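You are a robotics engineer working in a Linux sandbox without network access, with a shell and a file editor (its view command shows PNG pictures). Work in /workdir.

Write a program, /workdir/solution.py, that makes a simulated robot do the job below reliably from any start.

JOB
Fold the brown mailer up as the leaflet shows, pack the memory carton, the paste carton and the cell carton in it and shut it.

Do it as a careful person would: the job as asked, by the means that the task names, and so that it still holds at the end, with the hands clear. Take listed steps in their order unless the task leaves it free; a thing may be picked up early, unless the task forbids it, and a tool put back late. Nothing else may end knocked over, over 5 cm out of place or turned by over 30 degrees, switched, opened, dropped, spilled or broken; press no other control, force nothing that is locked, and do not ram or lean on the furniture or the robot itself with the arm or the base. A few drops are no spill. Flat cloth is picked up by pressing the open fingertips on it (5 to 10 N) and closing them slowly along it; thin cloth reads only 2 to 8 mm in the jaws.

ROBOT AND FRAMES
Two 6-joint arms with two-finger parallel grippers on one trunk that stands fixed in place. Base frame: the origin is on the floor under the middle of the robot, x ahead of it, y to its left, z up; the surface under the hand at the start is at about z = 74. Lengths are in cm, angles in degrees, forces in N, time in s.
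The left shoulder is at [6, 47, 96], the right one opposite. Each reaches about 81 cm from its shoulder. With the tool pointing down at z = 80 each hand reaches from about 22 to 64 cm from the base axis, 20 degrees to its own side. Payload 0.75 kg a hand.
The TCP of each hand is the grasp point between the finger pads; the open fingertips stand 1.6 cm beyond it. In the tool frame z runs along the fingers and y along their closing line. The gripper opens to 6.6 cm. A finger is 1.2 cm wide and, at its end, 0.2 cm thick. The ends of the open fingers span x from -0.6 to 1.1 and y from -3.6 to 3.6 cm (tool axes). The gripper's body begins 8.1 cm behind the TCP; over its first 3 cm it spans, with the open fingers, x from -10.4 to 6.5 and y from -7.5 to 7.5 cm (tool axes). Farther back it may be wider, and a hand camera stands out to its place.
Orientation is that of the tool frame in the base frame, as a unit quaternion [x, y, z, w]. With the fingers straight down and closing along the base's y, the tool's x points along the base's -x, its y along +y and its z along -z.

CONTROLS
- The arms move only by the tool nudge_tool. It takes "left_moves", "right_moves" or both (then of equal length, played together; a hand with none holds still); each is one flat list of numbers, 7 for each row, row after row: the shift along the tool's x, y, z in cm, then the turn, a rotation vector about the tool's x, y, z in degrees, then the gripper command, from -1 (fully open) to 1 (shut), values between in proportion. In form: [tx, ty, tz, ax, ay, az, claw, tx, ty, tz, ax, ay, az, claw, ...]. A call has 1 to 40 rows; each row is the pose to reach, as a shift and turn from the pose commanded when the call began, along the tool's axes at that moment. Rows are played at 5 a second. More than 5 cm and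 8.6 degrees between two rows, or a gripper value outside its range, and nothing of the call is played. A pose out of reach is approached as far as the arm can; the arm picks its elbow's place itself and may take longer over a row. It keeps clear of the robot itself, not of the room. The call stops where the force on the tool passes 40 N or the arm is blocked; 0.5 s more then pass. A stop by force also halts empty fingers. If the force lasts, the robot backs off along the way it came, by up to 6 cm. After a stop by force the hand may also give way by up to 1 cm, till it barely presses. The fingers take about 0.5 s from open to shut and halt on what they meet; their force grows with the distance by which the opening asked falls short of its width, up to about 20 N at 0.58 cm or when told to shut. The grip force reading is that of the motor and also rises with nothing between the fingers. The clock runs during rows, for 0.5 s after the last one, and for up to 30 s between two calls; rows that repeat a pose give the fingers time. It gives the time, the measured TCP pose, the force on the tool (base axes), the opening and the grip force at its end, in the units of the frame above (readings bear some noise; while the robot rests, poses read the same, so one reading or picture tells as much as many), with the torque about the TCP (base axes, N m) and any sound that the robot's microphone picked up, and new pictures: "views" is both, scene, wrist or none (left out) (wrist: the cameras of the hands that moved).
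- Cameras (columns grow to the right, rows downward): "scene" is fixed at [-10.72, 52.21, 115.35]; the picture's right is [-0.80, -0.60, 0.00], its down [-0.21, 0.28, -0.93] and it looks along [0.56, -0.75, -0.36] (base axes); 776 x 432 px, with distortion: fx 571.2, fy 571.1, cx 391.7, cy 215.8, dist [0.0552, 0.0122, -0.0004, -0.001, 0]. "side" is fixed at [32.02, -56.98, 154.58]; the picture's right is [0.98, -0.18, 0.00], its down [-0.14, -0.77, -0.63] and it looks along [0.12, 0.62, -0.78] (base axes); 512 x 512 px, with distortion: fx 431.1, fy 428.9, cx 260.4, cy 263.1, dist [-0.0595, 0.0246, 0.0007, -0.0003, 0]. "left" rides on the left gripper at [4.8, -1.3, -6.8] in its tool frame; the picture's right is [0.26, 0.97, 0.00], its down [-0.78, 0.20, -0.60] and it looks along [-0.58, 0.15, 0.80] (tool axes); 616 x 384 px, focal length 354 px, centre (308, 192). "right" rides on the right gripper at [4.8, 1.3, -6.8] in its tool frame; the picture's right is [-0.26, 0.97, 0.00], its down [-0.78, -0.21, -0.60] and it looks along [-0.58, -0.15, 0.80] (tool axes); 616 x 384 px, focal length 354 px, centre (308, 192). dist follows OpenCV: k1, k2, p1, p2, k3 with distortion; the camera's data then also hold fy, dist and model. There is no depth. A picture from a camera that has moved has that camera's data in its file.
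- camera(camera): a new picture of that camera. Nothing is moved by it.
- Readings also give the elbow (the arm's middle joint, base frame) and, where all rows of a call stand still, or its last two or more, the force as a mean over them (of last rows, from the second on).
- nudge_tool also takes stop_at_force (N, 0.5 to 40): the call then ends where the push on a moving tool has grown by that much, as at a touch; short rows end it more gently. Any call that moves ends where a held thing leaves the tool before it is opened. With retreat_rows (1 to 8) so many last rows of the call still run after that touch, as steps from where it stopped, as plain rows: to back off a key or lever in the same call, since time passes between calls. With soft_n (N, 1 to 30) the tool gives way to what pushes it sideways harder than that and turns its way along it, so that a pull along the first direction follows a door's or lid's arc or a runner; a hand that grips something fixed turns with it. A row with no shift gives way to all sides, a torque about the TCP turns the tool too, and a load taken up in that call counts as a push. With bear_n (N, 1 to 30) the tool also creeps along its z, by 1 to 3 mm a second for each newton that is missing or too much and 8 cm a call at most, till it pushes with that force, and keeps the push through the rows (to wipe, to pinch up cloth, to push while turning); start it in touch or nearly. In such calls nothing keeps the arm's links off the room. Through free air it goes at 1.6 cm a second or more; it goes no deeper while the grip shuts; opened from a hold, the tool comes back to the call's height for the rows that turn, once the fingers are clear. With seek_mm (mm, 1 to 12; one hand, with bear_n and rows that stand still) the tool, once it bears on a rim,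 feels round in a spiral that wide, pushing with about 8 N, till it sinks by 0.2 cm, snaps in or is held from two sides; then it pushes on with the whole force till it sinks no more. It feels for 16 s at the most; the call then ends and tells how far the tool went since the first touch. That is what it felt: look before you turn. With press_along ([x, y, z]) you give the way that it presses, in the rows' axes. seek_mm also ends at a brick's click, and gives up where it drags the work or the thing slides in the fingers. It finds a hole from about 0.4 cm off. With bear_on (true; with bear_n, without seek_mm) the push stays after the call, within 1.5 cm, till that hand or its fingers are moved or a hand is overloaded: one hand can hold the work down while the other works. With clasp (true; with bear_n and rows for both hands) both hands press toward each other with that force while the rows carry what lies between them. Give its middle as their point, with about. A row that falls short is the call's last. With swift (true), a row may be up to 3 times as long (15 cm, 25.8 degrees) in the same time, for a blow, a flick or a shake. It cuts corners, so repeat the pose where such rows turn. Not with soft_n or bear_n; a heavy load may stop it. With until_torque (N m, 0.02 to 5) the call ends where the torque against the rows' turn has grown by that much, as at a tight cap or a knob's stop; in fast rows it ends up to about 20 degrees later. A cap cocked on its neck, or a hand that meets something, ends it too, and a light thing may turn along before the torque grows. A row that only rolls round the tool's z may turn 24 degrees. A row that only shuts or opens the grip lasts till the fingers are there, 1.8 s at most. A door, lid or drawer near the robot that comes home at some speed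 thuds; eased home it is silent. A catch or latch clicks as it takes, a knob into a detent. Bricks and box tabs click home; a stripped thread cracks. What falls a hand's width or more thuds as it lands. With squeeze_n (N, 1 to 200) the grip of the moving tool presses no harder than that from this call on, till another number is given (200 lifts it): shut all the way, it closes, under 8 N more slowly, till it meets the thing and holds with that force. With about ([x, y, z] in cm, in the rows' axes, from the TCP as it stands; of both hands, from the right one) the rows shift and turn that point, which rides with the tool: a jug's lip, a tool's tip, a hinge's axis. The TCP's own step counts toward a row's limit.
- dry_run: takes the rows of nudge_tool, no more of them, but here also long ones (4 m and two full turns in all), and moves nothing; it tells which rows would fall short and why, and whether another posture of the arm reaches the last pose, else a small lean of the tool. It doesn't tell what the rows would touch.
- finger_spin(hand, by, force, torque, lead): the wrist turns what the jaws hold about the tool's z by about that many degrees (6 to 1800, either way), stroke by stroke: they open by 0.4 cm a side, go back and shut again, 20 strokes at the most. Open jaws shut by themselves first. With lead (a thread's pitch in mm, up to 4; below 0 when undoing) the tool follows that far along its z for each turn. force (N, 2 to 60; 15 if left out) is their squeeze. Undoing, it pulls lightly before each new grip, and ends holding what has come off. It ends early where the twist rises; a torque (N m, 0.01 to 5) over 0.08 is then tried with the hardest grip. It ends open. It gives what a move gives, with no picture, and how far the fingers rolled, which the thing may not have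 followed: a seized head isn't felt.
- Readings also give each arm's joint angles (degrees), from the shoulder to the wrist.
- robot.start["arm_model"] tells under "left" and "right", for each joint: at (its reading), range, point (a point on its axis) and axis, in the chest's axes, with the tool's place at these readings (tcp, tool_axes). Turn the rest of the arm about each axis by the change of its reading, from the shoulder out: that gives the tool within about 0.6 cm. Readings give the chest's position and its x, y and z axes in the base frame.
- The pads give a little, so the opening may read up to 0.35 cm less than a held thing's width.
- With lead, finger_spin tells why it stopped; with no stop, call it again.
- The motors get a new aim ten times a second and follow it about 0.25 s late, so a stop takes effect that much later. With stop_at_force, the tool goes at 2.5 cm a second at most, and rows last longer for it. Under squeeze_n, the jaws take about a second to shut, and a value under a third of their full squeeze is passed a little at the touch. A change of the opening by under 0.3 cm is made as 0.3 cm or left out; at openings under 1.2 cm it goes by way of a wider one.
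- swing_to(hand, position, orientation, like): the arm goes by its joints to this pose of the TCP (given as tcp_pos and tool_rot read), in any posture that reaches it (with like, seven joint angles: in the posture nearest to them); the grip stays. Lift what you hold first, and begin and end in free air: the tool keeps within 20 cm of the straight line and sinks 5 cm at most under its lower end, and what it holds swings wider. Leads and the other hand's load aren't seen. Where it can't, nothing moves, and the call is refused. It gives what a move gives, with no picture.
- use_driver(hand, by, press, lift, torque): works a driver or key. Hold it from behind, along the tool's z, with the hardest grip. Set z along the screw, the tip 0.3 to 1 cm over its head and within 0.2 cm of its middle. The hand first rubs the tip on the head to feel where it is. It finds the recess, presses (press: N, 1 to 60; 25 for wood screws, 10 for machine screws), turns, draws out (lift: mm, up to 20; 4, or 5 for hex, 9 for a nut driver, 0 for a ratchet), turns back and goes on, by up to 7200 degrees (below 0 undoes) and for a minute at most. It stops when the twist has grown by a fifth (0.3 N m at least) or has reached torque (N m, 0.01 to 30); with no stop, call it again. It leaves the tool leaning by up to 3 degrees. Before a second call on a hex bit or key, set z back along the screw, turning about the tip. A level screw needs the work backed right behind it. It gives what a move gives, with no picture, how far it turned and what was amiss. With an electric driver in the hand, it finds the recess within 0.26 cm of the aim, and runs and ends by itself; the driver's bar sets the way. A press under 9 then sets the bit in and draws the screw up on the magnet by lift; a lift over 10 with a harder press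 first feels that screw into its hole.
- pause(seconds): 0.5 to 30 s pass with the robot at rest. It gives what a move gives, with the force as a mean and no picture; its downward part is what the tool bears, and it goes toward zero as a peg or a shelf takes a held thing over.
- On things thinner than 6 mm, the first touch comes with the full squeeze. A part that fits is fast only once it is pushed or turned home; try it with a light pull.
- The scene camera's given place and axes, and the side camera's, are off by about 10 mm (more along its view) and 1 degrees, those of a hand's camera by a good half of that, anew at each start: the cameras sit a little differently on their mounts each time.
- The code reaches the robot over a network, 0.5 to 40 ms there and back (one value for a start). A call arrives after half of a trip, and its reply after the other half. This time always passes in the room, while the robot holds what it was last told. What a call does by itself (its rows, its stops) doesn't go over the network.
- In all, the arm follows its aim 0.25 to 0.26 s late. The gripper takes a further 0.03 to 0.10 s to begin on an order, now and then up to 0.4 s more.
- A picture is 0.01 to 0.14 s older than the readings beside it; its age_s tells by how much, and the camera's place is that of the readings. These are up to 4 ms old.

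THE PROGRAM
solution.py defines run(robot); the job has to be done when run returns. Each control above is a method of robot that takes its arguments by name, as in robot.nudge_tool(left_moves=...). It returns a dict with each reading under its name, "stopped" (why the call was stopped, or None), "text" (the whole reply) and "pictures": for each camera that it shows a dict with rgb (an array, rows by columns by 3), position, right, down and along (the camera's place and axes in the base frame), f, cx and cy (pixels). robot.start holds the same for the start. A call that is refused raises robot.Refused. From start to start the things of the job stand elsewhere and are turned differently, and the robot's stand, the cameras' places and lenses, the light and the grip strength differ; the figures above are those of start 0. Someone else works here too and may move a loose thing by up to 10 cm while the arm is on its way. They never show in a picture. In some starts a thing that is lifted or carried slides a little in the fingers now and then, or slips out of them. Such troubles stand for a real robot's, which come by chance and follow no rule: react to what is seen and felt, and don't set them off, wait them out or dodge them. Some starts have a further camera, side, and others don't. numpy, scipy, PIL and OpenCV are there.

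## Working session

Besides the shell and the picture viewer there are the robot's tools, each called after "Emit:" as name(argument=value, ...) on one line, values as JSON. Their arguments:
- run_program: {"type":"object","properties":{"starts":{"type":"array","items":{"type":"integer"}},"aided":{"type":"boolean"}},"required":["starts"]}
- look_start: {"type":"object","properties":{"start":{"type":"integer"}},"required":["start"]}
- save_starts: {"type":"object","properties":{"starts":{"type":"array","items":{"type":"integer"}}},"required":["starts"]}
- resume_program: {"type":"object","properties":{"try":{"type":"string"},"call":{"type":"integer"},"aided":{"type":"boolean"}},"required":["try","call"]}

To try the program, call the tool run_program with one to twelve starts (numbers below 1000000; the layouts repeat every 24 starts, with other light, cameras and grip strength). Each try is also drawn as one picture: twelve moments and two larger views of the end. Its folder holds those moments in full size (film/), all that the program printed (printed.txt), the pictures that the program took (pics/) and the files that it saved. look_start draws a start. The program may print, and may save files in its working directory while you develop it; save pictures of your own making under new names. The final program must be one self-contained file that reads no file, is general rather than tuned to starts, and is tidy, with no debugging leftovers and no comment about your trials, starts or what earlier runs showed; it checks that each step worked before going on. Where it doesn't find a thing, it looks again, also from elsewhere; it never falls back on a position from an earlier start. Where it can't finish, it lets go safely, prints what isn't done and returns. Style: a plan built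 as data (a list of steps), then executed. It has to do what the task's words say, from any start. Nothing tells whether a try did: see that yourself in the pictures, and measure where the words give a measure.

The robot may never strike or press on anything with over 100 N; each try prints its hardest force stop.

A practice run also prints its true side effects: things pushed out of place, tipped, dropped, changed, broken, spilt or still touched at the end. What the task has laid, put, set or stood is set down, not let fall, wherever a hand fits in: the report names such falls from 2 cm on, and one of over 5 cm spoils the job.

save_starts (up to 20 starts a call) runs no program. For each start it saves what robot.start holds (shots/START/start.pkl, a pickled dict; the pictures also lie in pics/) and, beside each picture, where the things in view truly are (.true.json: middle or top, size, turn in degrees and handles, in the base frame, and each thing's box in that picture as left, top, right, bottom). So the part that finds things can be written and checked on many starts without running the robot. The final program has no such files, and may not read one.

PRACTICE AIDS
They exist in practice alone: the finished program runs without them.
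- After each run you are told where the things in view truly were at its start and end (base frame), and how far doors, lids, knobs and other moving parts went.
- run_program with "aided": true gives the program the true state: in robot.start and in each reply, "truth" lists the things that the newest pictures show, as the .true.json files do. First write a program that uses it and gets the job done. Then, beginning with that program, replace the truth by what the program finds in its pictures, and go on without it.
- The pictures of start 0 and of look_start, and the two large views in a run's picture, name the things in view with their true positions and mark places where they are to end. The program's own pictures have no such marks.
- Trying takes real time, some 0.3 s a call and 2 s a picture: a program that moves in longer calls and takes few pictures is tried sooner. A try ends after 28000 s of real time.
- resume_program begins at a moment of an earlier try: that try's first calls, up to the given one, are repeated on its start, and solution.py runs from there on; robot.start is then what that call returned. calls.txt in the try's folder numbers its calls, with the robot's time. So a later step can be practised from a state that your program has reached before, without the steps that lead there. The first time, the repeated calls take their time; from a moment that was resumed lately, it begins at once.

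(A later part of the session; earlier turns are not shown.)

```bash
cd /workdir; cat dev/h.py dev/ops.py
```

```text
# ---- dev harness
import pickle,sys,os
np.set_printoptions(precision=1,suppress=True,linewidth=200)
OFF20=dict(right=[-0.06,0.44,-0.73,-0.64,3.42,1.66],left=[-0.46,-0.27,0.13,2.31,1.77,3.69])
SHIFT20=dict(right=vec(.58,.27,0),left=vec(.99,.28,0))
LOG=[]
class DevBody(Body):
    def __init__(s,robot,cal20=True):
        s.T={};s.n=0
        Body.__init__(s,robot)
        if cal20:
            for h,a in s.arms.items(): a.offset=vec(*OFF20[h]);a.shift=SHIFT20[h];a.restart()
        s.note(robot.start);s.mark()
    def note(s,r):
        Body.note(s,r);s.truth(r)
    def truth(s,r):
        for t in r.get('truth',[]): s.T[t['name'].replace('brown mailer ','')]=t
    def mark(s):
        LOG.append(dict(n=s.n,t=s.reply['time_s'],T=dict(s.T),r={k:v for k,v in s.reply.items() if k not in('pictures','truth')},
            arms={h:dict(command=a.command,goal=dict(a.goal.__dict__),drift=a.drift) for h,a in s.arms.items()}))
    def send(s,plan,sq):
        s.n+=1
        try: Body.send(s,plan,sq)
        finally: s.mark()
    def resume(s,run,n):
        L=pickle.load(open(f'/workdir/runs/{run}/log.pkl','rb'));t=s.reply['time_s']
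        e=min(L[::-1],key=lambda e:abs(e['t']-t));T=dict(s.T);s.T=dict(e['T']);s.T.update(T);s.n=n
        for h,a in s.arms.items(): d=e['arms'][h];a.command=d['command'];a.goal=Hand(**d['goal']);a.drift=d['drift']
        LOG[:]=[f for f in L if f['t']<=e['t']]
    def cam(s,c):
        r=s.robot.camera(camera=c);s.n+=1;s.truth(r);s.reply['time_s']=r.get('time_s',s.reply['time_s']);s.mark();return r
    def wait(s,t):
        s.note(s.robot.pause(seconds=t));s.n+=1;s.mark()
    def assume(s,x,y,th):
        if type(s.robot).__name__=='Fake': s.T['brown mailer'].update(centre=[x,y,74.15],yaw=th-90)
    def pose(s):
        m=s.T['brown mailer'];return vec(*m['centre'][:2],74.),m['yaw']+90
    def say(s,label='',*hs):
        m=s.T['brown mailer'];o,th=s.pose();M=rot_z(th)
        sh=lambda n:''.join(w[0] for w in n.split()).upper().replace('LW','Lw') if 0 else ''.join(w[0] for w in n.split()).upper()
        out=f"#{s.n} {label} M{m['centre'][0]},{m['centre'][1]},{m['centre'][2]-74.15:.1f},{th:.0f},t{m['tilt']} "+' '.join(f"{sh(n)}={t['now']:.0f}" for n,t in sorted(s.T.items()) if abs(t.get('now',0))>1.9)
        for h in hs:
            a=s[h];out+=f" |{h[0]} {M.T@(a.goal.tip-o)} e{M.T@(a.now(a.goal.finger).tip-a.goal.tip)} w{a.width:.1f}"
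        print(out,*[l for l in s.reply['text'].split('\n') if 'sound' in l or 'hear' in l or 'click' in l])
class Fr:
    "mailer frame, mirrored for side -1"
    def __init__(f,o,th,s=1): f.o=o;f.M=rot_z(th)@np.diag([1,s,1]);f.s=s
    def __call__(f,p,axes,width=0.,finger=0,push=(0,0,0),shut=False):
        return Hand(f.o+f.M@vec(*p),f.M@axes@np.diag([1,f.s,1]),width,finger*f.s,f.M@vec(*push),shut)
def run(robot):
    b=DevBody(robot)
    try: job(b)
    except Failed as e: print('FAILED',e);b.say('fail','left','right')
    finally: pickle.dump(LOG,open('log.pkl','wb'))
def mailer(b):
    o,th=b.pose();return Mailer(o[0],o[1],th,{n.replace('lid wing','wing').replace('tuck flap','tuck'):t['now'] for n,t in b.T.items() if 'now' in t})
def crease(m,name,x):
    parent,c,out,_=PANELS[name];R,o=m.frame(parent);G=Fr(o+R@vec(x,c[1],0),0);G.M=R@np.diag([1,out[1],1]);G.s=out[1];return G

def sub(F,p,ang=0,m=1):
    "local frame at p, turned by ang, x mirrored if m<0"
    G=Fr(F.o,0);G.o=F.o+F.M@vec(*p);G.M=F.M@rot_z(ang)@np.diag([m,1,1]);G.s=F.s*m;return G
def here(b,s=1): return Fr(*b.pose(),s)
def scoop(b,h,G,L,top=44,approach=True,m=.6):
    "G: origin at hinge, +Y outward"
    y=min(L+m-6.6,-.1)
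    S=lambda a,w,z=0,F=0,shut=False:G((0,y,.3+z),aim(90,a,180),w,-1,(0,0,-F),shut)
    if approach: b.swing(**{h:S(-3,6.6,6)})
    b.move(**{h:S(-3,6.6,1.5)});b.move(step=.3,dwell=2,**{h:[S(-3,6.6,.6),S(-3,6.6,F=8)]})
    b.move(dwell=6,squeeze=5,**{h:S(-3,L-y,F=8,shut=True)});w0=b[h].width
    try: b.move(turn=7.5,**{h:S(top,L-y,F=8,shut=True)})
    except Stopped as e: print(e)
    b.say(f'scoop w0={w0}',h)
    g=b[h].goal.by_finger(-G.s);g=replace(g,width=6.6,shut=False)
    b.move(squeeze=200,**{h:[g.raised(1),g.raised(1),g.raised(4)]});b.say('rest')
def pinch(b,h,G,L,a0,t=20):
    E=lambda a:vec(0,L*cos(a),.15+L*sin(a));R=aim(-90,t,180);d=(E(a0)[2]-.25)/cos(t);d=min(d,2.)
    P=lambda a,w,shut=False,out=0,up=0:G(E(a)+R[:,2]*d+vec(0,out,up),R,w,1,shut=shut)
    wa=lambda a:d*np.tan(np.radians(max(90-t-a,0)))+.3;w0=min(wa(a0)+2.6,6.6)
    b.move(dwell=1,**{h:P(a0,w0,out=2.2,up=3)});b.move(step=.7,**{h:[P(a0,w0,out=1.5,up=.6),P(a0,w0,out=1.3)]})
    b.move(dwell=4,squeeze=12,**{h:P(a0,wa(a0),True)});b.say('pinch',h)
    b.move(step=.8,**{h:[P(a,wa(a),True) for a in (20,25,30,35,40,50,60,70) if a>a0]})
    g=G((0,0,.15+L-d),aim(0,0,180),.3,shut=True);b.move(squeeze=200,dwell=1,**{h:g});b.say('up',h);return d
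def hold(b,h,G,p,R,F=9):
    b.move(**{h:G((p[0],p[1],2.),R)});b.move(step=.4,dwell=1,**{h:[G((p[0],p[1],.8),R),G((p[0],p[1],.35),R,push=(0,0,-F))]})
def unhold(b,h,up=3): b.move(**{h:[b[h].goal.raised(.7),b[h].goal.raised(up)]})
def steer(b,target,F=9,span=11,centre=(1.5,0)):
    o,th=b.pose();o2,th2=vec(*target[:2],74),target[2];dth=wrap(th2-th);c=vec(*centre,0)
    pts={h:c+rot_z(-th-dth/2)@vec(0,SIDES[h]*span,0) for h in SIDES}
    def at(h,u): return o+(o2-o)*u+rot_z(th+dth*u)@pts[h]+vec(0,0,.35)
    R={h:aim(-SIDES[h]*70,25,180) for h in SIDES}
    H=lambda h,u,z=0,f=0,d=0:Hand(at(h,u)+vec(0,0,z),R[h],push=vec(0,0,-f)+d*unit(at(h,u+.01)-at(h,u)))
    b.swing(**{h:H(h,0,6) for h in SIDES});b.move(**{h:H(h,0,1.5) for h in SIDES})
    b.move(step=.4,dwell=1,**{h:[H(h,0,.5),H(h,0,0,F)] for h in SIDES})
    b.move(step=1.,dwell=1,**{h:[H(h,u,0,F,F*.5) for u in np.linspace(0,1,6)] for h in SIDES})
    b.assume(*target);b.say('steer','left','right')
    b.move(**{h:[H(h,1,0,F),H(h,1,.7),H(h,1,6)] for h in SIDES});b.say('up')
def turned(g,p,v):
    R=rot(v);return replace(g,tip=p+R@(g.tip-p),axes=R@g.axes)
def take(b,h,G,L,a0,t=40,w=2.4):
    "pinch a flap standing at a0; ends with the flap at 90-t"
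    E=lambda a:vec(0,L*cos(a),.15+L*sin(a));R=aim(-90,t,180);d=min((E(a0)[2]-.2)/cos(t),2.)
    P=lambda a,w,shut=False,out=0,up=0:G(E(a)+R[:,2]*d+vec(0,out,up),R,w,1,shut=shut)
    wa=lambda a:d*np.tan(np.radians(max(90-t-a,0)))+.3;w0=min(wa(a0)+w,6.6)
    b.move(dwell=1,**{h:P(a0,w0,out=2.2,up=3)});b.move(step=.7,**{h:[P(a0,w0,out=2.2,up=.3),P(a0,w0,out=1.5),P(a0,w0)]})
    b.move(step=.8,**{h:[P(a,w0) for a in (20,25,30,35,40,50,60,70) if a0<a<=90-t-15]});b.say('under',h)
    a=90-t;g=G((0,(L-d-.5)*cos(a),.15+(L-d-.5)*sin(a)),R,.3,shut=True)
    b.move(step=.8,**{h:replace(g,width=2,shut=False)});b.move(squeeze=200,dwell=3,**{h:g});b.say('pinch',h)
def ride(g,F,G):
    "pose g carried along from frame F to G"
    R=G.M@F.M.T;return replace(g,tip=G.o+R@(g.tip-F.o),axes=R@g.axes)
def at(x,y,th,s=1): return Fr(vec(x,y,74),th,s)
def blend(a,c,u,s=1): return at(*(vec(*a)*(1-u)+vec(*c)*u),s)
def pose3(b): o,th=b.pose();return (o[0],o[1],th)
def forkpose(F,a,r,y,w,t=60,z=0,az=-90,cam=0): return F((5.15+r*cos(a),y,.15+r*sin(a)+z),aim(az,t,cam+az+90)@rot_z(a),w)
def look(b,label,*cams):
    for c in cams: b.cam(c)
    b.say(label,'left','right')
def facing(z,n):
    "tool axes with z along z and y as near to n as may be"
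    y=unit(n-z*(n@z));return np.column_stack([np.cross(y,z),y,z])
def padpose(F,a,r,y,w,t=65,z=0,az=-90,lid=0,off=0,f=0):
    c=a+lid;n=vec(-sin(c),0,cos(c));return F(vec(5.15+6.3*cos(a)+(r-6.3)*cos(c),y,.15+6.3*sin(a)+(r-6.3)*sin(c)+z)-(.15+off)*n,facing(aim(az,t,0)[:,2],n),w,-1,n*f)
def backwall(b,p1,p2,r=18.,y=3.5):
    F=at(*p1);FR=at(*p1,-1);g=b['right'].goal;tip=lambda h:turned(h.raised(.5),F.o+F.M@vec(-11,0,0),F.M@vec(0,-10,0))
    b.swing(left=padpose(F,0,r,11.5,5,az=-75).raised(9));b.move(right=tip(g),left=tip(padpose(F,0,r,11.5,5,z=-2,az=-75)))
    b.move(step=2,left=[tip(padpose(F,0,r,y,5,z=-2,az=-75))]);b.say('fork','left')
    b.move(step=1,left=padpose(F,11,r,y,5,az=-75),right=g.raised(-.3));o=replace(g,width=2.5,shut=False)
    b.move(right=[o,o,o.backed(3),o.backed(3).raised(3)]);b.say('let go','left');FR=here(b,-1)
    R=aim(-90,40,180);b.move(right=FR((0,14.2,6),R));hold(b,'right',FR,(0,14.2),R,16);look(b,'hold','right')
    F=here(b);FR=here(b,-1)
    P=lambda a,f=1.3:padpose(F,a,r+1.2*a/140,y,5,az=np.interp(a,[10,70],[-75,-90]),f=f)
    for A in(range(20,61,10),range(70,111,10)): b.move(left=[P(a) for a in A]);look(b,str(A[-1]),'right')
    b.move(left=[P(a,(a-60)/40) for a in (100,90,80,70,60)]);look(b,'back','right')
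    drag(b,p2)
def drag(b,p2):
    p1=pose3(b);F=at(*p1);U=np.linspace(0,1,6);d=unit(vec(*p2)-vec(*p1))*vec(7,7,0);g=b['right'].goal;l=b['left'].goal
    b.move(step=1.2,left=[ride(l,F,blend(p1,p2,u)) for u in U]+[ride(l,F,at(*p2))],right=[replace(ride(g,F,blend(p1,p2,u)),push=g.push+d) for u in U]+[replace(ride(g,F,at(*p2)),push=g.push)]);b.assume(*p2);look(b,'dragged','right')
def backwall2(b,r=18.,y=3.5):
    F=here(b);P=lambda a,f=1.3:padpose(F,a,r+1.2*a/140,y,5,65,az=np.interp(a,[70,110,150],[-70,-90,-110]),f=f)
    for A in(range(70,131,10),(140,149)): b.move(left=[P(a) for a in A]);look(b,str(A[-1]),'left','right')
    b.move(left=[P(a,(a-85)/60) for a in range(140,79,-10)]+[P(75,0)]);look(b,'75','right','scene')
def frontwall(b,y=6.5):
    F=here(b);g=b['right'].goal;b.move(right=[g.raised(.7),g.raised(1).backed(4),g.raised(9).backed(4)])
    l=b['left'].goal;l=replace(l,width=.3).by_finger(0);b.move(dwell=2,squeeze=10,left=replace(l,shut=True));l=b['left'].goal
    R=aim(5,42,-85);S=lambda a,r=4.7,f=0,x=0,z=0:F((-5.15-r*cos(a)-x,y,.25+r*sin(a)+z),R,3.5,1,f*vec(sin(a),0,cos(a)))
    b.swing(right=S(0,x=3,z=7));b.move(left=turned(l,F.o+F.M@vec(5.15,0,0),F.M@vec(0,20,0)),right=S(0,x=3,z=.7));look(b,'tipped','right','scene')
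    b.move(step=1,right=S(0,4.2));b.move(left=turned(l,F.o+F.M@vec(5.15,0,0),F.M@vec(0,6,0)));o=replace(b['left'].goal,shut=False,width=4)
    b.move(squeeze=200,left=[o,o,o.backed(9)]);look(b,'left off','right');F=here(b)
    RL=aim(-90,40,180);b.swing(left=F((-1,14.2,6),RL));hold(b,'left',F,(-1,14.2),RL,16);look(b,'hold','left');F=here(b)
    for A in((20,35,50,65),(80,95,110,125),(135,145),(155,)): b.move(right=[S(a,f=5) for a in A]);look(b,str(A[-1]),'left')
    b.move(right=[S(a,f=(a-75)/15) for a in (140,125,110,95,80)]+[S(70,x=1)]);look(b,'rest','left','scene')
    b.move(right=[S(a,f=(a-70)/15) for a in (80,95,110,125,140,155)]+[S(165,f=12),S(175,f=14)],dwell=2);look(b,'hard','left');b.wait(15);look(b,'hard2','left')
    b.move(right=[S(a,f=(a-75)/15) for a in (165,155,140,125,110,95,80)]+[S(70,x=1)]);look(b,'rest2','left','scene');b.wait(20);look(b,'rest3','left','right')
def scoop2(b,h,name,x,L,lean=0,top=44,y=-.4):
    G=crease(mailer(b),name,x)
    S=lambda a,w,z=0,F=0,shut=False:G((0,y,.3+z),aim(90,a,180) if not lean else rot_x(a)@rot_y(-lean)@aim(90,0,180),w,-1,(0,0,-F),shut)
    b.swing(**{h:S(-3,6.6,6)})
    b.move(**{h:S(-3,6.6,1.5)});b.move(step=.3,dwell=2,**{h:[S(-3,6.6,.6),S(-3,6.6,F=8)]})
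    b.move(dwell=6,squeeze=5,**{h:S(-3,L-y,F=8,shut=True)});w0=b[h].width
    try: b.move(turn=7.5,**{h:S(top,L-y,F=8,shut=True)})
    except Stopped as e: print(e)
    b.say(f'scoop w0={w0}',h)
    g=b[h].goal.by_finger(-G.s);g=replace(g,width=6.6,shut=False)
    b.move(squeeze=200,**{h:[g.raised(1),g.raised(1),g.raised(6)]});b.cam(h);b.say('rest')
def earlift(b,h,ear,wall,x,pre,a0=16,t=40,L=4.55,top=65):
    m=mailer(b);G=crease(m,ear,x);e=90-t
    def R(u=1): return aim(-90,t,180)@rot_y(pre*u)
    E=lambda a:vec(0,L*cos(a),.15+L*sin(a));z=aim(-90,t,180)[:,2];d=(E(a0)[2]-.3)/cos(t)
    P=lambda a,w,out=0,up=0,d=d:G(E(a)+z*d+vec(0,out,up),R(),w,1)
    b.swing(**{h:P(a0,3.3,2.2,6)});b.move(**{h:P(a0,3.3,2.2,1.5)});b.move(step=.7,**{h:[P(a0,3.3,2.2,.3),P(a0,3.3,1.2),P(a0,3.3,-.3)]+[P(a,3.3) for a in(25,35)]});b.say('under',h)
    g=lambda a,w=.3,shut=True,f=0:(lambda k:replace(k,push=m.folded({wall:a}).frame(wall)[0][:,2]*f))(crease(m.folded({wall:a}),ear,x)((0,1.9*cos(e),.15+1.9*sin(e)),R(),w,shut=shut))
    b.move(step=.8,**{h:g(0,2,False)});b.move(squeeze=200,dwell=3,**{h:g(0)});b.say('pinch',h)
    b.move(dwell=1,**{h:[g(a,f=4) for a in np.linspace(7,top,9)]});b.say('lifted',h)
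    a=.57*(top-14);b.move(**{h:[g(u,f=4*(u-a)/(top-a)) for u in np.linspace(top,a,6)]});o=g(a,2.5,False)
    b.move(**{h:[o,o,o.backed(4),o.backed(4).raised(5)]});b.cam(h);b.say('rest')
def park(b,h):
    g=b[h].goal;b.swing(**{h:Hand(vec(37,SIDES[h]*27-7,90),aim(-SIDES[h]*90,15,180),g.width)})
def backsweep(b,r=18.,y=3.5,top=149):
    m=mailer(b);F=here(b,-1);a0=m.folds['back wall']
    P=lambda a,f=0,y=y,off=0:padpose(F,a,r+1.2*a/140,y,5,65,az=np.interp(a,[30,90,150],[-70,-85,-110]),f=f,off=off)
    b.swing(right=P(a0,0,12,2).raised(4));b.move(right=[P(a0,0,11,2),P(a0,0,y,2),P(a0+8)]);b.say('fork','right')
    b.move(right=[P(a,min(1.3,(a-a0)/30)) for a in np.linspace(a0+15,top,12)]);look(b,'over','right')
    b.move(right=[P(a,max(0,(a-85)/60)) for a in np.linspace(top-9,74,8)]+[P(74,off=2),P(74,0,12,2)]);look(b,'rest','right')
def frontpose(F,a,y=5,f=0,off=0,t=22,cam=180):
    p=vec(-5.15-6.22*cos(a)-.45,y,.15+6.22*sin(a)-1.3) if a<=90 else vec(-5.15-4.9*cos(a)-.45*sin(a),y,.15+4.9*sin(a)-.35*cos(a))
    return F(p+vec(-off,0,0),aim(0,t,cam),push=f*vec(sin(a),0,cos(a)))
def frontsweep(b,top=143):
    m=mailer(b);F=here(b);a0=m.folds['front wall'];S=lambda *a,**k:frontpose(F,*a,**k)
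    b.swing(right=S(a0,off=1).raised(7));b.move(right=S(a0,off=1))
    b.move(right=[S(a,f=min(4,(a-a0)/9)) for a in np.linspace(a0,top,12)],dwell=1);look(b,'over','left')
    b.move(right=[S(a,f=(a-75)/17) for a in (130,115,100,85)]+[S(72,off=1)]);look(b,'rest','left')
    b.move(right=[S(a,f=(a-75)/17) for a in (85,100,115,130,143)]+[S(155,f=9),S(168,f=14)],dwell=3);look(b,'hard','left')
    b.move(right=[S(155,f=5)]+[S(a,f=(a-75)/17) for a in (143,130,115,100,85)]+[S(72,off=1)]);look(b,'rest','left');b.wait(20);look(b,'later','left','scene')
def earpose(F,end,a,r=3.,z=2.8,t=48,f=0,cam=180,cx=5.8,off=.55):
    return F((end*(cx-r*sin(a)+off*cos(a)),8.5+r*cos(a)+.3*sin(a),z),aim(-90,t,cam),push=f*vec(-end*cos(a),-sin(a),0))
def earfold(b,h,end,top=145):
    F=here(b,SIDES[h]);S=lambda a,**k:earpose(F,end,a,**k)
    b.swing(**{h:S(0,r=8,off=3).raised(4)});b.move(**{h:[S(0,r=7,off=2.5),S(0,off=2.2)]})
    b.move(step=1.2,**{h:[S(a,f=1.5) for a in(0,20,40,60)]});look(b,'60',OTHER[h])
    b.move(step=1.2,dwell=2,**{h:[S(a,f=1.5) for a in np.linspace(75,top,6)]});look(b,'over',OTHER[h],h)
    b.move(step=1.2,**{h:[S(a) for a in(125,105,85,65)]+[S(65).backed(4)]});look(b,'rest',h)
def chain(al,ph,s,out=0):
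    "point s along the inner wall, out = off its outer face; (Y,z)"
    d=lambda a:vec(cos(a),sin(a));ps=al+ph
    return vec(8.82,.15)+6.31*d(al)+.69*d(al+ph/2)+s*d(ps)+(.15+out)*d(ps-90)
def rollpose(F,al,ph,x=-1.5,lean=18,f=2.5,w=None,t=None,shut=False,s=4.4):
    ps=al+ph;t=np.interp(ps,[20,110,200,250],[40,20,14,0]) if t is None else t
< truncated lines 210-236 >
...e 12.5;y=np.interp(a,[60,100],[4,5.7]) if y is None else y
    return padpose(F,a,r,y,w,65,az=np.interp(a,[30,90,150],[-70,-90,-100]),f=abs(f),off=off)
def backsweep(b,top=147):
    m=mailer(b);F=here(b,-1);a0=m.folds['back wall'];P=lambda *a,**k:backpose(F,*a,**k)
    b.swing(right=P(a0,0,12,2).raised(4));b.move(right=[P(a0,0,11,2),P(a0,0,4,2),P(a0+8)])
    b.move(step=2,right=[P(a,min(1.3+max(a-100,0)/30,(a-a0)/30)) for a in np.linspace(a0+15,top,14)]);b.wait(10);look(b,'over','left','right')
    b.move(right=[P(a,-max(.01,(a-85)/30),5.7) for a in np.linspace(top-9,84,8)]+[P(84,-.01,5.7,2),P(84,-.01,16,2)]);look(b,'rest','right')
def frontsweep(b,top=143,y=0):
    m=mailer(b);F=here(b);a0=m.folds['front wall'];S=lambda *a,**k:frontpose(F,*a,y=y,**k)
    b.swing(right=S(a0,off=1).raised(7));b.move(right=S(a0,off=1))
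    b.move(right=[S(a,f=min(4,(a-a0)/9)) for a in np.linspace(a0,top,12)]);b.wait(10);look(b,'over','left')
    b.move(right=[S(a,f=(a-85)/17) for a in (130,115,100,85)]+[S(78,off=1),S(78,off=1).raised(5)]);look(b,'rest','right')
def floorhold(b,h,x=-.7,y=4,t=38,f=14):
    F=here(b,SIDES[h]);R=aim(-90,t,0);b.swing(**{h:F((x,y,.3),R).backed(12).raised(4)});b.move(**{h:F((x,y,2),R).backed(4)});hold(b,h,F,(x,y),R,f)
def floorhold(b,h,x=0,y=4.5,t=36,f=14):
    F=here(b,SIDES[h]);R=aim(-78,t,12);b.swing(**{h:F((x,y,14),R)});b.move(**{h:F((x,y,2),R)});hold(b,h,F,(x,y),R,f)
def wallpose(F,y=3,z=4.2,t=40,w=.3,shut=True,f=0,x=0): return F((-5.15+x,y,z),aim(-90,t,90),w,push=(0,0,-f),shut=shut)
def wallpinch(b,h,f=8):
    m=mailer(b);F=here(b,SIDES[h]);x=-5*cos(m.folds['front wall']);g=wallpose(F,w=4,shut=False,x=x)
    b.swing(**{h:g.raised(9)});b.move(**{h:[g.raised(3),g]});b.move(**{h:[wallpose(F,w=2.5,shut=False,x=x/2),wallpose(F,w=1.5,shut=False)]});b.move(dwell=3,**{h:wallpose(F)});b.move(dwell=1,**{h:wallpose(F,f=f)});b.say('wallpinch',h)
def unpinch(b,h):
    g=replace(b[h].goal,push=np.zeros(3));o=replace(g,shut=False,width=3.5);b.move(**{h:[g,o,o,o.backed(3).raised(2),o.backed(5).raised(7)]})
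def earpose(F,end,a,r=3.,t=50,f=0,cam=180,cx=5.5,off=.55):
    az=-90+(np.interp(a,[40,120],[0,18]) if end>0 else 0);z=np.interp(a,[60,120],[2.6,1.9])
    return F((end*(cx-r*sin(a)+off*cos(a)),8.5+r*cos(a)+.3*sin(a),z),aim(az,t,az+270),push=f*vec(-end*cos(a),-sin(a),0))
def earfold(b,h,end,top=135):
    F=here(b,SIDES[h]);S=lambda a,**k:earpose(F,end,a,**k)
    b.swing(**{h:S(0,r=8,off=2.5).raised(4)});b.move(**{h:[S(0,r=7,off=2.2),S(0,off=1.8)]})
    b.move(step=1.2,dwell=20,**{h:[S(a,f=1.5) for a in (0,20,40,60,*np.linspace(75,top,5))]});look(b,'over',h)
    b.move(step=1.2,**{h:[S(a) for a in(120,105,85,65)]+[S(65).backed(6)]});b.cam(h);b.say('rest')
def upright(b,h,top=92):
    m=mailer(b);F=here(b,SIDES[h]);a0=m.folds['back wall']+m.folds['lid']/2;P=lambda a,y,f=0,off=0:padpose(F,a,12.5,y,5.5,65,az=-85,f=f,off=off)
    b.swing(**{h:P(a0,17,0,2.5).raised(2)});b.move(**{h:[P(a0,15,0,2.5),P(a0,6,0,2.5)]});b.move(step=1.5,dwell=10,**{h:[P(a0,6),P(top+m.folds['lid']/2,6,1)]});look(b,'pushed',h)
    b.move(**{h:[P(80,6),P(80,6,0,2),P(80,16,0,2)]});b.cam('scene');b.say('upright')
def earpose(F,end,a,t=58,f=0,cam=180,cx=5.5,off=.55,r=None):
    az=-90+(np.interp(a,[30,110],[0,18]) if end>0 else 0);r=np.interp(a,[30,100],[3.6,3]) if r is None else r
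    return F((end*(cx-r*sin(a)+off*cos(a)),8.5+r*cos(a)+.3*sin(a),3.2),aim(az,t,az+270),push=f*vec(-end*cos(a),-sin(a),0))
def earfold(b,h,end,top=135,a0=0):
    m=mailer(b);F=here(b,SIDES[h]);cx=5.3+3.2*cos(m.folds['back wall' if end>0 else 'front wall']);S=lambda a,**k:earpose(F,end,a,cx=cx,**k)
    b.swing(**{h:S(0,r=8,off=2.).raised(4)});b.move(**{h:[S(0,r=7,off=1.8),S(0,off=1.5)]})
    b.move(step=1.2,dwell=20,**{h:[S(a,f=1.5) for a in (0,20,40,60,*np.linspace(75,top,5))]});look(b,'over',h)
    b.move(step=1.2,**{h:[S(a) for a in(120,105,85,65)]+[S(65).backed(6)]});b.cam(h);b.say('rest')
def backpose(F,a,f=0,y=6.3,off=0,w=None):
    r=np.interp(a,[35,85],[12.3,8.6]);be=np.interp(a,[35,90,140],[20,32,45]);w=np.interp(a,[40,90,130],[6.6,4.5,3]) if w is None else w
    e=vec(cos(a),0,sin(a));n=vec(-sin(a),0,cos(a));u=unit(vec(0,cos(be),0)+sin(be)*e-.07*n)
    return F(vec(5.15,y,.15)+r*e-(.15+off)*n,facing(-u,n),w,-1,n*f)
def backsweep(b,top=143,dwell=15,f=4,rest=84):
    m=mailer(b);F=here(b,-1);a0=m.folds['back wall']+m.folds['lid']/3;P=lambda *a,**k:backpose(F,*a,**k)
    b.swing(right=P(a0,0,16,2.).raised(4));b.move(right=[P(a0,0,15,2.),P(a0,0,6.3,2.),P(a0)]);b.say('fork','right')
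    b.move(step=2,right=[P(a,np.interp(a,[a0,a0+25,110,140],[0,2,2.8,f])) for a in np.linspace(a0+8,top,2+int((top-a0)/9))]);b.wait(dwell);look(b,'over','left','right')
    b.move(right=[P(a,max(0,(a-rest)/25)) for a in np.linspace(top-5,rest,2+int((top-rest)/9))]+[P(rest,0,6.3,2),P(rest,0,16,2)]);look(b,'rest','right','scene')
def backpose(F,a,f=0,y=None,off=0,w=4.,low=False):
    r=8.6 if low else np.interp(a,[30,88,114],[18,18.6,8.6]);y=np.interp(a,[60,90],[4,6.2]) if y is None else y
    return padpose(F,a,r,y,w,np.interp(a,[88,114,143],[65,58,56]),az=np.interp(a,[30,88,114,143],[-70,-92,-82,-80]),f=f,off=off)
def backsweep(b,top=143,dwell=15,f=4,rest=84):
    m=mailer(b);F=here(b,-1);a0=m.folds['back wall'];P=lambda *a,**k:backpose(F,*a,**k)
    b.swing(right=P(a0,0,12,2).raised(4));b.move(right=[P(a0,0,11,2),P(a0,0,4,2),P(a0+8)])
    b.move(step=2,right=[P(a,np.interp(a,[a0,a0+35,90,114,140],[0,1.3,1.3,2.8,f])) for a in np.linspace(a0+15,top,16)]);b.wait(dwell);look(b,'over','left','right')
    Q=lambda *a,**k:P(*a,low=True,**k)
    b.move(right=[Q(a,max(0,(a-rest)/25)) for a in np.linspace(top-5,rest,7)]+[Q(rest,0,6.2,2),Q(rest,0,16,2)]);look(b,'rest','right','scene')
def edgelift(b,h,x=-2.5,t=20,top=85,N=4,down=2):
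    F=here(b,SIDES[h]);L=21.8;R=aim(-90,t,180)
    S=lambda y,z,f=(0,0,0):F((x,y,z),R,3,1,f)
    b.swing(**{h:S(L+1.2,6)});b.move(**{h:S(L+1.2,1.5)});b.move(step=.4,dwell=1,**{h:[S(L+1.2,.6),S(L+1.1,.1,(0,0,-down))]})
    b.move(step=.3,dwell=1,**{h:[S(L+1,.1,(0,-1.5,-down)),S(L,.1,(0,-1.5,-down)),S(L,.1,(0,-N,-down))]})
    def arc(a,n):
        r=np.interp(a,[0,3,6,10,15,22,30,60],[12.98,12.96,12.9,12.75,12.5,12.2,12,11.8]);return S(8.82+r*cos(a),.1+r*sin(a),(0,-n*cos(a),-n*sin(a)*.5))
    b.move(dwell=5,**{h:[arc(a,N) for a in (1,3,6,10,15,22,*np.arange(30,top+1,11))]});look(b,'top',h)
    b.move(**{h:[arc(a,0).moved(F.M@vec(0,(top-a)/12,0)) for a in(top-15,top-30,top-45)]});g=b[h].goal;b.move(**{h:g.raised(4)});look(b,'rest',h)
def chain(A,B,C,s,out=0):
    d=lambda a:vec(cos(a),sin(a));ps=A+B+C
    return vec(8.82,.15)+6.31*d(A)+.69*d(A+B)+s*d(ps)+(.15+out)*d(ps-90)
def rollpose(F,A,B,C,x=-.7,lean=21,f=2.5,w=None,shut=False,out=0):
    ps=A+B+C;t=np.interp(ps,[55,120,200,250],[45,32,14,0]);s=np.interp(ps,[55,140,200,270],[3.2,3.2,4,5.3])
    R=rot_y(-lean*np.interp(ps,[55,150],[0,1]))@aim(-90,t,180)
    p=chain(A,B,C,s,.26*max(sin(ps),0)+out)
    if w is None: w=np.interp(ps,[125,170,195,225,270],[0,6,6,4.8,1.2])
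    return F((x,p[0],max(p[1],.3)),R,w,-1,f*vec(0,-sin(ps),cos(ps)),shut)
def roll(b,h):
    m=mailer(b);F=here(b,SIDES[h]);S=lambda *a,**k:rollpose(F,*a,**k);o=OTHER[h];A,B,C=[m.folds[f'{h} {n}'] for n in('outer wall','wall top','inner wall')]
    g=S(A,B,C,f=0,out=1.5);out=F.M@vec(0,1,0);b.swing(**{h:g.moved(out*4).raised(6)});b.move(**{h:[g.moved(out*2).raised(1),g]})
    b.move(step=1.5,**{h:[S(A+(91-A)*u,B+8*u,C+8*u,f=1.5*u) for u in(0,.25,.5,.75,1)]});look(b,'up',h)
    b.move(step=1.5,**{h:[S(91,k,12) for k in(45,60,75,85)]});look(b,'level',o,h)
    b.move(step=1,**{h:[S(91,90,k) for k in(20,32,45)]});look(b,'225',o)
    b.move(step=1,**{h:[S(90,90,k) for k in(60,75,85)]});look(b,'265',o)
    b.move(dwell=4,**{h:S(90,90,90,f=0,w=1,shut=True)});look(b,'squeezed',o,'scene')
    g=replace(b[h].goal.by_finger(0),shut=False,width=3);b.move(**{h:[g,g,g.backed(7)]});look(b,'rest',o,h)
def lowfork(F,a,f=0,y=6.2,off=0,w=5,r=8.6,be=27):
    e=vec(cos(a),0,sin(a));n=vec(-sin(a),0,cos(a));u=unit(vec(0,cos(be),0)+sin(be)*e-.08*n)
    return F(vec(5.15,y,.15)+r*e-(.15+off)*n,facing(-u,n),w,-1,n*f)
def upright(b,h,top=93):
    m=mailer(b);F=here(b,SIDES[h]);a0=m.folds['back wall']+m.folds['lid']/3;P=lambda *a,**k:lowfork(F,*a,**k)
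    b.swing(**{h:P(a0,0,17,2).raised(3)});b.move(**{h:[P(a0,0,15,2),P(a0,0,6.2,2)]});b.move(step=1.5,dwell=15,**{h:[P(a0),P((a0+top)/2,1),P(top,2)]});look(b,'pushed',h)
    b.move(**{h:[P(82),P(82,0,6.2,1.8),P(82,0,16,1.8)]});b.cam('scene');b.say('upright')
def seat(b,h,f=12):
    g=b[h].goal;o=OTHER[h];b.move(dwell=3,squeeze=5,**{h:g});b.move(dwell=3,step=.3,**{h:replace(g,push=vec(0,0,-f))});look(b,'pressed',o);b.move(squeeze=200,dwell=2,**{h:g})
def letgo(b,h):
    g=replace(b[h].goal.by_finger(0),shut=False,width=3);b.move(**{h:[g,g,g.backed(7),g.backed(7).raised(6)]});look(b,'rest',h)
def reroll(b,h):
    F=here(b,SIDES[h]);S=lambda *a,**k:rollpose(F,*a,**k);o=OTHER[h]
    g=S(91,85,12,f=0,w=6.6).moved(F.M@vec(0,1.6,0));b.swing(**{h:g.raised(7)});b.move(step=1.5,**{h:[g.raised(3),g.moved(vec(0,0,-.3)),S(91,85,12)]});look(b,'level',o,h)
    b.move(step=1,**{h:[S(91,90,k) for k in(20,32,45)]});look(b,'225',o)
    b.move(step=1,**{h:[S(90,90,k) for k in(60,75,85)]});look(b,'265',o)
    b.move(dwell=4,**{h:S(90,90,90,f=0,w=1,shut=True)});look(b,'squeezed',o)
def earfold(b,h,end,top=None):
    top=top or (162 if end>0 else 138)
    m=mailer(b);F=here(b,SIDES[h]);cx=5.3+3.2*cos(m.folds['back wall' if end>0 else 'front wall']);S=lambda a,**k:earpose(F,end,a,cx=cx if end<0 else np.interp(a,[60,130],[cx,6.4]),**k)
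    b.swing(**{h:S(0,r=8,off=2.).raised(4)});b.move(**{h:[S(0,r=7,off=1.8),S(0,off=1.5)]})
    b.move(step=1.2,**{h:[S(a,f=2) for a in (0,20,40,60,*np.linspace(75,top,6))]});b.wait(8);look(b,'over',h)
    b.move(step=1.2,**{h:[S(a) for a in(135,120,105,85,65)]+[S(65).backed(6)]});b.cam(h);b.say('rest')
def roll(b,h):
    m=mailer(b);F=here(b,SIDES[h]);S=lambda *a,**k:rollpose(F,*a,**k);o=OTHER[h];A,B,C=[m.folds[f'{h} {n}'] for n in('outer wall','wall top','inner wall')]
    g=S(A,B,C,f=0,out=1.5);out=F.M@vec(0,1,0);b.swing(**{h:g.moved(out*4).raised(6)});b.move(**{h:[g.moved(out*2).raised(1),g]})
    b.move(step=1.5,**{h:[S(A+(91-A)*u,B+8*u,C+8*u,f=1.5*u) for u in(0,.25,.5,.75,1)]});look(b,'up',h)
    b.move(step=1.5,**{h:[S(91,k,12) for k in(45,60,75,85)]});look(b,'level',h)
    b.move(step=1,**{h:[S(91,90,k) for k in(20,32,45)]});look(b,'225',h)
    b.move(step=1,**{h:[S(90,90,k) for k in(60,75,85)]});look(b,'265',h)
    b.move(dwell=4,**{h:S(90,90,90,f=0,w=1,shut=True)});look(b,'squeezed',h)
def toppress(b,h,f=(8,16,24),x=0):
    F=here(b,SIDES[h]);R=rot_y(-21)@aim(-90,0,180);S=lambda z,f=0:F((x,8.5,z),R,push=(0,0,-f))
    b.move(**{h:[S(12),S(8)]})
    for k in f: b.move(step=.4,dwell=3,**{h:[S(6.7,k)]});look(b,f'top {k}',h)
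    b.move(**{h:[S(7.5),S(12)]});look(b,'off',h)
def rollpose(F,A,B,C,x=-.7,lean=21,f=2.5,w=None,shut=False,out=0):
    ps=A+B+C;t=np.interp(ps,[55,120,200,250],[45,32,14,0]);s=np.interp(ps,[55,140,200,235,270],[3.2,3.2,4,4.2,3.8])
    R=rot_y(-lean*np.interp(ps,[55,150],[0,1]))@aim(-90,t,180)
    p=chain(A,B,C,s,.26*max(sin(ps),0)+out)
    if w is None: w=np.interp(ps,[125,170,195,225,270],[0,6,6,4.4,1.2])
    return F((x,p[0],max(p[1],.3)),R,w,-1,f*vec(0,-sin(ps),cos(ps)),shut)
def seat(b,h,f=16):
    g=b[h].goal;b.move(dwell=3,squeeze=7,**{h:g});b.move(dwell=3,step=.3,**{h:g.moved(vec(0,0,-1.2),push=vec(0,0,-f))});b.say('slid',h);b.cam(h);b.say('')
    o=replace(b[h].goal.by_finger(0),shut=False,width=3,push=np.zeros(3));b.move(squeeze=200,**{h:[o,o,o.backed(7),o.backed(7).raised(4)]});b.cam(h);b.say('let go')
def finish(b,h):
    F=here(b,SIDES[h]);lean=rot_y(-21);S=lambda y,z,t,w,f=0,shut=False:F((-.7,y,z),lean@aim(-90,t,180),w,-1,(0,f,0),shut)
    b.move(step=1,**{h:[S(5.4,2.7,0,4,2),S(6.3,2.1,-6,2.9,3)]});b.move(dwell=3,**{h:S(6.6,2.1,-6,2.4,3,True)});look(b,'jam',h)
    b.move(turn=3,dwell=3,**{h:[S(7.6,2.6,0,1.4,5,True),S(8,3,5,1,5,True)]});look(b,'lifted',h)
    b.move(dwell=1,**{h:S(8,2.6,0,1,0,True)});look(b,'level',h)
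def lidpt(L,T,s,off=0):
    e=lambda a:vec(-sin(a),0,cos(a));n=lambda a:vec(cos(a),0,sin(a))
    return vec(5.15,0,6.45)+9.94*e(L)+s*e(L+T)+off*n(L+T)
def tuckpose(F,L,T,cam,s=2,w=.3,shut=True,f=0,slack=0,y=0): return F(lidpt(L,T,s)+vec(0,y,0),aim(0,L+T+slack,cam),w,push=(0,0,-f),shut=shut)
def tuckfold(b,h,top=104,back=-10):
    F=here(b,SIDES[h]);path=lambda cam:[tuckpose(F,back*T/top,T,cam,f=6,slack=min(T,6)) for T in np.linspace(0,top,14)]
    cam,=b.choose(h,path,(90,-90));S=lambda L,T,**k:tuckpose(F,L,T,cam,**k)
    b.swing(**{h:S(0,0,s=8,w=4,shut=False)});b.move(**{h:S(0,0,w=4,shut=False)});b.move(dwell=3,**{h:S(0,0)});b.move(**{h:path(cam)});b.wait(10);look(b,'tuck','scene',h)
    b.move(**{h:[S(back*(T-60)/44,T,f=6*(T-60)/44,slack=(T-60)/8) for T in(90,75,60)]});o=S(0,60,w=4,shut=False);b.move(**{h:[o,o,o.backed(7)]});look(b,'rest',h)
def toppose(F,z=0,f=0,t=50,x=-1): return F((x,8.25,6.95+z),aim(-90,t,90),6.6,push=(0,0,-f))
def tophold(b,h,f=16):
    F=here(b,SIDES[h]);b.swing(**{h:toppose(F,4).backed(3)});b.move(**{h:toppose(F,1.5)});b.move(step=.4,dwell=1,**{h:[toppose(F,.4),toppose(F,0,f)]});b.say('tophold',h)
def wingpose(F,a,r=4.3,off=.55,f=0,t=75):
    az=-90+np.interp(a,[20,110],[0,20])
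    return F((5.15-r*sin(a)+off*cos(a),7.71+r*cos(a)+.4*sin(a),11.6),aim(az,t,az+270),push=f*vec(-cos(a),-sin(a),0))
def wingfold(b,h,top=168):
    F=here(b,SIDES[h]);S=lambda a,**k:wingpose(F,a,**k)
    b.swing(**{h:S(0,r=9,off=2)});b.move(**{h:S(0,off=2)});b.move(step=1.3,**{h:[S(a,f=2.7) for a in np.linspace(0,top,13)]});b.wait(8);look(b,'wing','scene',h)
    b.move(step=1.5,**{h:[S(a) for a in(150,130,110,90,75)]+[S(75).backed(5)]});look(b,'rest',h)
def cornerpose(F,L,T,cam,s=3.8,lam=None,gap=0,f=0,y=0):
    lam=min(L,35) if lam is None else lam;B=lidpt(L,T,s,.15);n=vec(cos(L),0,sin(L));w=(.15-(B-lidpt(L,T,0))@n)/cos(L-lam)+gap
    R=aim(0,lam,cam);return F(B+vec(0,y,0),R,w,-int(np.sign(R[0,1])),f*-n)
def lidpose(F,L,cam,lam,w=6,u=8,f=0,z=0,y=0):
    R=aim(0,lam,cam);n=vec(cos(L),0,sin(L));return F(lidpt(L,0,u-9.94,.15)+vec(0,y,z),R,w,int(np.sign(R[0,1])),f*-n)
def shut(b,h,T0=60):
    F=here(b,SIDES[h]);o=OTHER[h]
    path=lambda cam:[cornerpose(F,0,T,cam,gap=.5) for T in np.linspace(T0,118,5)]+[cornerpose(F,L,118,cam,f=1.5) for L in(10,20,30,40,48,55)]+[cornerpose(F,65,113,cam,s=3,f=1.5)]
    cam,=b.choose(h,path,(90,-90));P=path(cam)
    b.swing(**{h:P[0].raised(6)});b.move(step=1.2,**{h:[P[0].raised(1)]+P[:5]});look(b,'corner','scene',h)
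    b.move(step=1.5,**{h:P[5:7]});look(b,'20','scene');b.move(step=1.5,**{h:P[7:9]});look(b,'40','scene');b.move(step=1.5,**{h:P[9:]});look(b,'65','scene',h)
    b.move(step=1.2,**{h:[lidpose(F,66,cam,35,u=7.7,f=2),lidpose(F,78,cam,25,f=3),lidpose(F,90,cam,15,f=4),lidpose(F,91,cam,15,f=9)]},dwell=5);b.say('pressed',h);look(b,'shut','scene');b.wait(10)
    b.move(**{h:[lidpose(F,90,cam,15,z=z) for z in(0,1,6)]});look(b,'off','scene',h)
```

```bash
cd /workdir; cat dev/x.sh dev/q.py dev/clear.py dev/fake2.py dev/lg.py dev/mont.py; cat /tmp/j.py; ls runs | tail -20
```

```text
#!/bin/bash
cd /workdir; cat src/core.py src/model.py dev/h.py dev/ops.py "$1" > solution.py
for f in('src/core','src/model','dev/h','dev/ops','dev/clear'): exec(open(f'/workdir/{f}.py').read())
def Q(h,hand):
    q=inverse(h,hand.tcp,hand.axes);return None if q is None else q.round().astype(int)
ST=pickle.load(open('/workdir/shots/20/start.pkl','rb'));ARM={s:Arm(s,ST) for s in SIDES}
def E(h,*hands): return round(float(ARM[h].ease(hands)),1)
# offline clearance + drawing; exec after core/model
def _box(x,y,z,n=1.2):
    g=[np.linspace(a,b,max(2,int(abs(b-a)/n)+1)) for a,b in(x,y,z)];P=np.stack(np.meshgrid(*g,indexing='ij'),-1).reshape(-1,3)
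    return P[np.any([(P[:,i]==g[i][0])|(P[:,i]==g[i][-1]) for i in range(3)],0)]
def gparts(side,h):
    parts={};w=h.width/2
    for s in(1,-1):
        for nm,Z in(('tip',np.arange(1.6,-.5,-.4)),('fin',np.arange(-.8,-8.1,-.6))):
            P=[]
            for z in Z:
                f=lambda v:np.interp(-z,[-1.6,2.09,5.5,8.1],v)
                for x in np.linspace(f([-.17,-1.49,-3,-3]),f([.8,1.59,3,3]),5):
                    for y in(f([0,0,0,0]),f([.26,1.74,2.6,2.8])): P.append((x,s*(w+y),z))
            parts[nm+'+-'[s<0]]=np.array(P)
    c=-1.3*SIDES[side]
    parts['rail']=_box((-3,3),(-7.5,7.5),(-10,-8.1));parts['body']=_box((-3.5,3.5),(-3.5,3.5),(-20,-8.1));parts['cube']=_box((3.5,6.4),(c-2.2,c+2.2),(-10,-6.8));parts['mount']=_box((-11,-3.5),(-3,3),(-14,-11))
    out={k:h.tcp+P@h.axes.T for k,P in parts.items()}
    q=inverse(side,h.tcp,h.axes)
    if q is not None:
        _,pts=forward(side,q,True);a,b=pts[3],pts[2];d=unit(b-a);u=unit(np.cross(d,[0,0,1]));v=np.cross(d,u)
        out['arm']=np.array([a+d*t+3*(u*cos(k)+v*sin(k)) for t in range(-2,30,2) for k in range(0,360,45)])
    return out
def pdist(m,name,P):
    R,o=m.frame(name);L=(P-o)@R;poly=np.array(PANELS[name][3],float);a=poly;b=np.roll(poly,-1,0);e=b-a
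    t=np.clip(((L[:,None,:2]-a)*e).sum(2)/(e*e).sum(1),0,1);d=np.linalg.norm(L[:,None,:2]-a-t[...,None]*e,axis=2).min(1)
    cr=e[:,0]*(L[:,None,1]-a[:,1])-e[:,1]*(L[:,None,0]-a[:,0]);ins=(cr>=-1e-9).all(1)|(cr<=1e-9).all(1);d[ins]=0
    z=L[:,2]-.15;D=np.hypot(d,z)-.15
    if ins.any() and z[ins].min()<-.15 and z[ins].max()>.15 and np.abs(z[ins]).min()<.45: return -min(-z[ins].min(),z[ins].max())-.15
    return D.min()
def clear(m,lim=1.,skip=(),**hands):
    out=[];G={s:gparts(s,h) for s,h in hands.items()}
    for s,g in G.items():
        for k,P in g.items():
            if not k.startswith('tip') and P[:,2].min()-74<lim: out.append((P[:,2].min()-74,s[0]+k,'table'))
            for n in PANELS:
                if k.startswith('tip') and n in skip: continue
                d=pdist(m,n,P)
                if d<(lim if k[:3] not in('tip','fin') else .3): out.append((d,s[0]+k,''.join(w[0] for w in n.split()).upper() if n not in('floor','tuck') and 'wing' not in n else n))
    if len(G)==2:
        from scipy.spatial import cKDTree
        for k,P in G['left'].items():
            for j,Q_ in G['right'].items():
                d=cKDTree(P).query(Q_)[0].min()
                if d<2.5: out.append((d,'l'+k,'r'+j))
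    return ' '.join(f'{a}/{b}:{d:.1f}' for d,a,b in sorted(out)[:6])
def draw(m,views=((200,30),(270,10),(180,89)),size=330,span=46,label='',**hands):
    ims=[]
    for az,el in views:
        f=-(heading(az+m.turn)*cos(el)+vec(0,0,sin(el)));r=unit(np.cross(f,[0,0,1]));d=np.cross(f,r);c=m.origin+vec(0,0,8);im=np.full((size,size,3),255,np.uint8)
        pr=lambda P:(np.c_[(P-c)@r,(P-c)@d]*size/span+size/2).astype(np.int32);it=[]
        for n in PANELS:
            P=m.outline(n);sh=.6+.4*abs(m.frame(n)[0][:,2]@unit(vec(.3,.5,.8)));it.append((((P-c)@f).mean(),pr(P),(90*sh,160*sh,220*sh)))
        for s,h in hands.items():
            g=gparts(s,h)
            for k in'+-': g['fin'+k]=np.vstack([g['fin'+k],g.pop('tip'+k)])
            for k,P in g.items(): it.append((((P-c)@f).mean(),cv2.convexHull(pr(P))[:,0],(200,120,90) if s=='left' else (110,170,110)))
        for _,p,col in sorted(it,key=lambda t:-t[0]):
            o=im.copy();cv2.fillPoly(o,[p],col);im=cv2.addWeighted(o,.7,im,.3,0);cv2.polylines(im,[p],True,(0,0,0))
        cv2.putText(im,label,(3,14),0,.45,(0,0,200));ims.append(im)
    return np.hstack(ims)
import sys,pickle,json,glob,os,numpy as np
from scipy.spatial.transform import Rotation as Rot
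G={};exec(open('/workdir/solution.py').read(),G);exec(open('/workdir/dev/clear.py').read(),G)
from scipy.spatial import cKDTree
class Fake:
    class Refused(Exception): pass
    def __init__(s,n,run=None,call=None):
        s.start=pickle.load(open(f'/workdir/shots/{n}/start.pkl','rb'));T={}
        for f in glob.glob(f'/workdir/shots/{n}/pics/*.true.json'):
            for t in json.load(open(f))['things']: T[t['name']]=t
        s.start['truth']=list(T.values())
        s.c={h:(np.array(s.start[h+'_tcp_pos']),Rot.from_quat(s.start[h+'_tool_rot']).as_matrix()) for h in('left','right')}
        if run:
            L=pickle.load(open(glob.glob(f'/workdir/runs/{run}*/log.pkl')[0],'rb'));e=[e for e in L if e['n']==call][-1]
            s.start.update(e['r']);s.start['truth']=list(e['T'].values());s.c={h:e['arms'][h]['command'] for h in s.c}
        s.d=dict(s.start);s.q={h:G['inverse'](h,*s.c[h]) for h in s.c}
    def nudge_tool(s,**k):
        path={h:[(*s.c[h],s.d[h+'_grip_width'])] for h in s.c}
        for h in s.c:
            if h+'_moves' not in k: continue
            r=np.array(k[h+'_moves']).reshape(-1,7);p0,R0=s.c[h];assert len(r)<=40;w_=set()
            for w in r:
                p=p0+R0@w[:3];R=R0@Rot.from_rotvec(w[3:6],degrees=True).as_matrix();q=G['inverse'](h,p,R)
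                if (abs(q[4])<8 or np.abs(q-s.q[h]).max()>30) and 'q' not in w_: print('FAKE WARN',h,p,q);w_.add('q')
                s.q[h]=q;path[h].append((p,R,3.3*(1-w[6])))
            s.c[h]=(p,R);s.d[h+'_tcp_pos']=list(p);s.d[h+'_tool_rot']=list(Rot.from_matrix(R).as_quat());s.d[h+'_grip_width']=max(3.3*(1-w[6]),5.9 if 'squeeze_n' in k else 0)
        worst=(9,)
        for i in range(1,max(map(len,path.values())),2):
            P={}
            for h,v in path.items():
                p,R,w=v[min(i,len(v)-1)];g=G['Hand'](p,R,w);P[h]=G['gparts'](h,g.moved(g.lever))
            d,j=cKDTree(np.vstack(list(P['left'].values()))).query(np.vstack(list(P['right'].values())));nm=lambda h,i:[k for k,v in P[h].items() for _ in v][i]
            worst=min(worst,(round(d.min(),1),nm('left',j[d.argmin()]),nm('right',d.argmin()),i))
        if worst[0]<3: print('FAKE ARMS',*worst)
        return dict(s.d,text='',stopped=None)
    def camera(s,**k): return dict(s.d)
    def pause(s,**k): return dict(s.d)
os.chdir('/tmp');a=sys.argv
G['run'](Fake(int(a[1]),*((a[2],int(a[3])) if len(a)>2 else ())))
import pickle,sys,numpy as np
L=pickle.load(open(f'/workdir/runs/{sys.argv[1]}/log.pkl','rb'));a,c=int(sys.argv[2]),int(sys.argv[3]);h=sys.argv[4] if len(sys.argv)>4 else 'right'
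for e in L:
    if a<=e['n']<=c:
        r=e['r'];print(e['n'],r['time_s'],'w',r[h+'_grip_width'],'g',r[h+'_gripper_force'],'F',r[h+'_wrist_force'],[l[:90] for l in r['text'].split('\n') if not l.startswith(('left_','right_','time','chest'))][:3])
import sys,cv2,numpy as np,os
def mont(files,out,n=2,scale=1.0,rot=False):
    ims=[]
    if os.path.exists(out): os.remove(out)
    files=[f for f in files if os.path.exists(f)]
    for f in files:
        im=cv2.imread(f)
        if rot and ('left' in os.path.basename(f) or 'right' in os.path.basename(f)): im=im[::-1,::-1].copy()
        im=cv2.resize(im,None,fx=scale,fy=scale,interpolation=cv2.INTER_CUBIC if scale>1 else cv2.INTER_AREA)
        cv2.putText(im,os.path.basename(f)[:-4],(5,16),0,0.5,(0,255,255),1)
        ims.append(im)
    H=max(i.shape[0] for i in ims);W=max(i.shape[1] for i in ims)
    ims=[cv2.copyMakeBorder(i,0,H-i.shape[0],0,W-i.shape[1],0) for i in ims]
    while len(ims)%n: ims.append(np.zeros_like(ims[0]))
    cv2.imwrite(out,np.vstack([np.hstack(ims[i:i+n]) for i in range(0,len(ims),n)]))
if __name__=='__main__':
    mont(sys.argv[3:],'/tmp/m.png',int(sys.argv[1]),float(sys.argv[2]),True)
def job(b):
    b.resume('056_start20',177)
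    finish(b,'left');seat(b,'left');toppress(b,'left',(10,))
    park(b,'left');unpinch(b,'right');park(b,'right');look(b,'end','left','right','scene')
038_start20
039_start20
040_start20
041_start20
042_start20
043_start20
044_start20
045_start20
046_start20
047_start20
048_start20
049_start20
050_start20
051_start20
052_start20
053_start20
054_start20
055_start20
056_start20
057_start20
```

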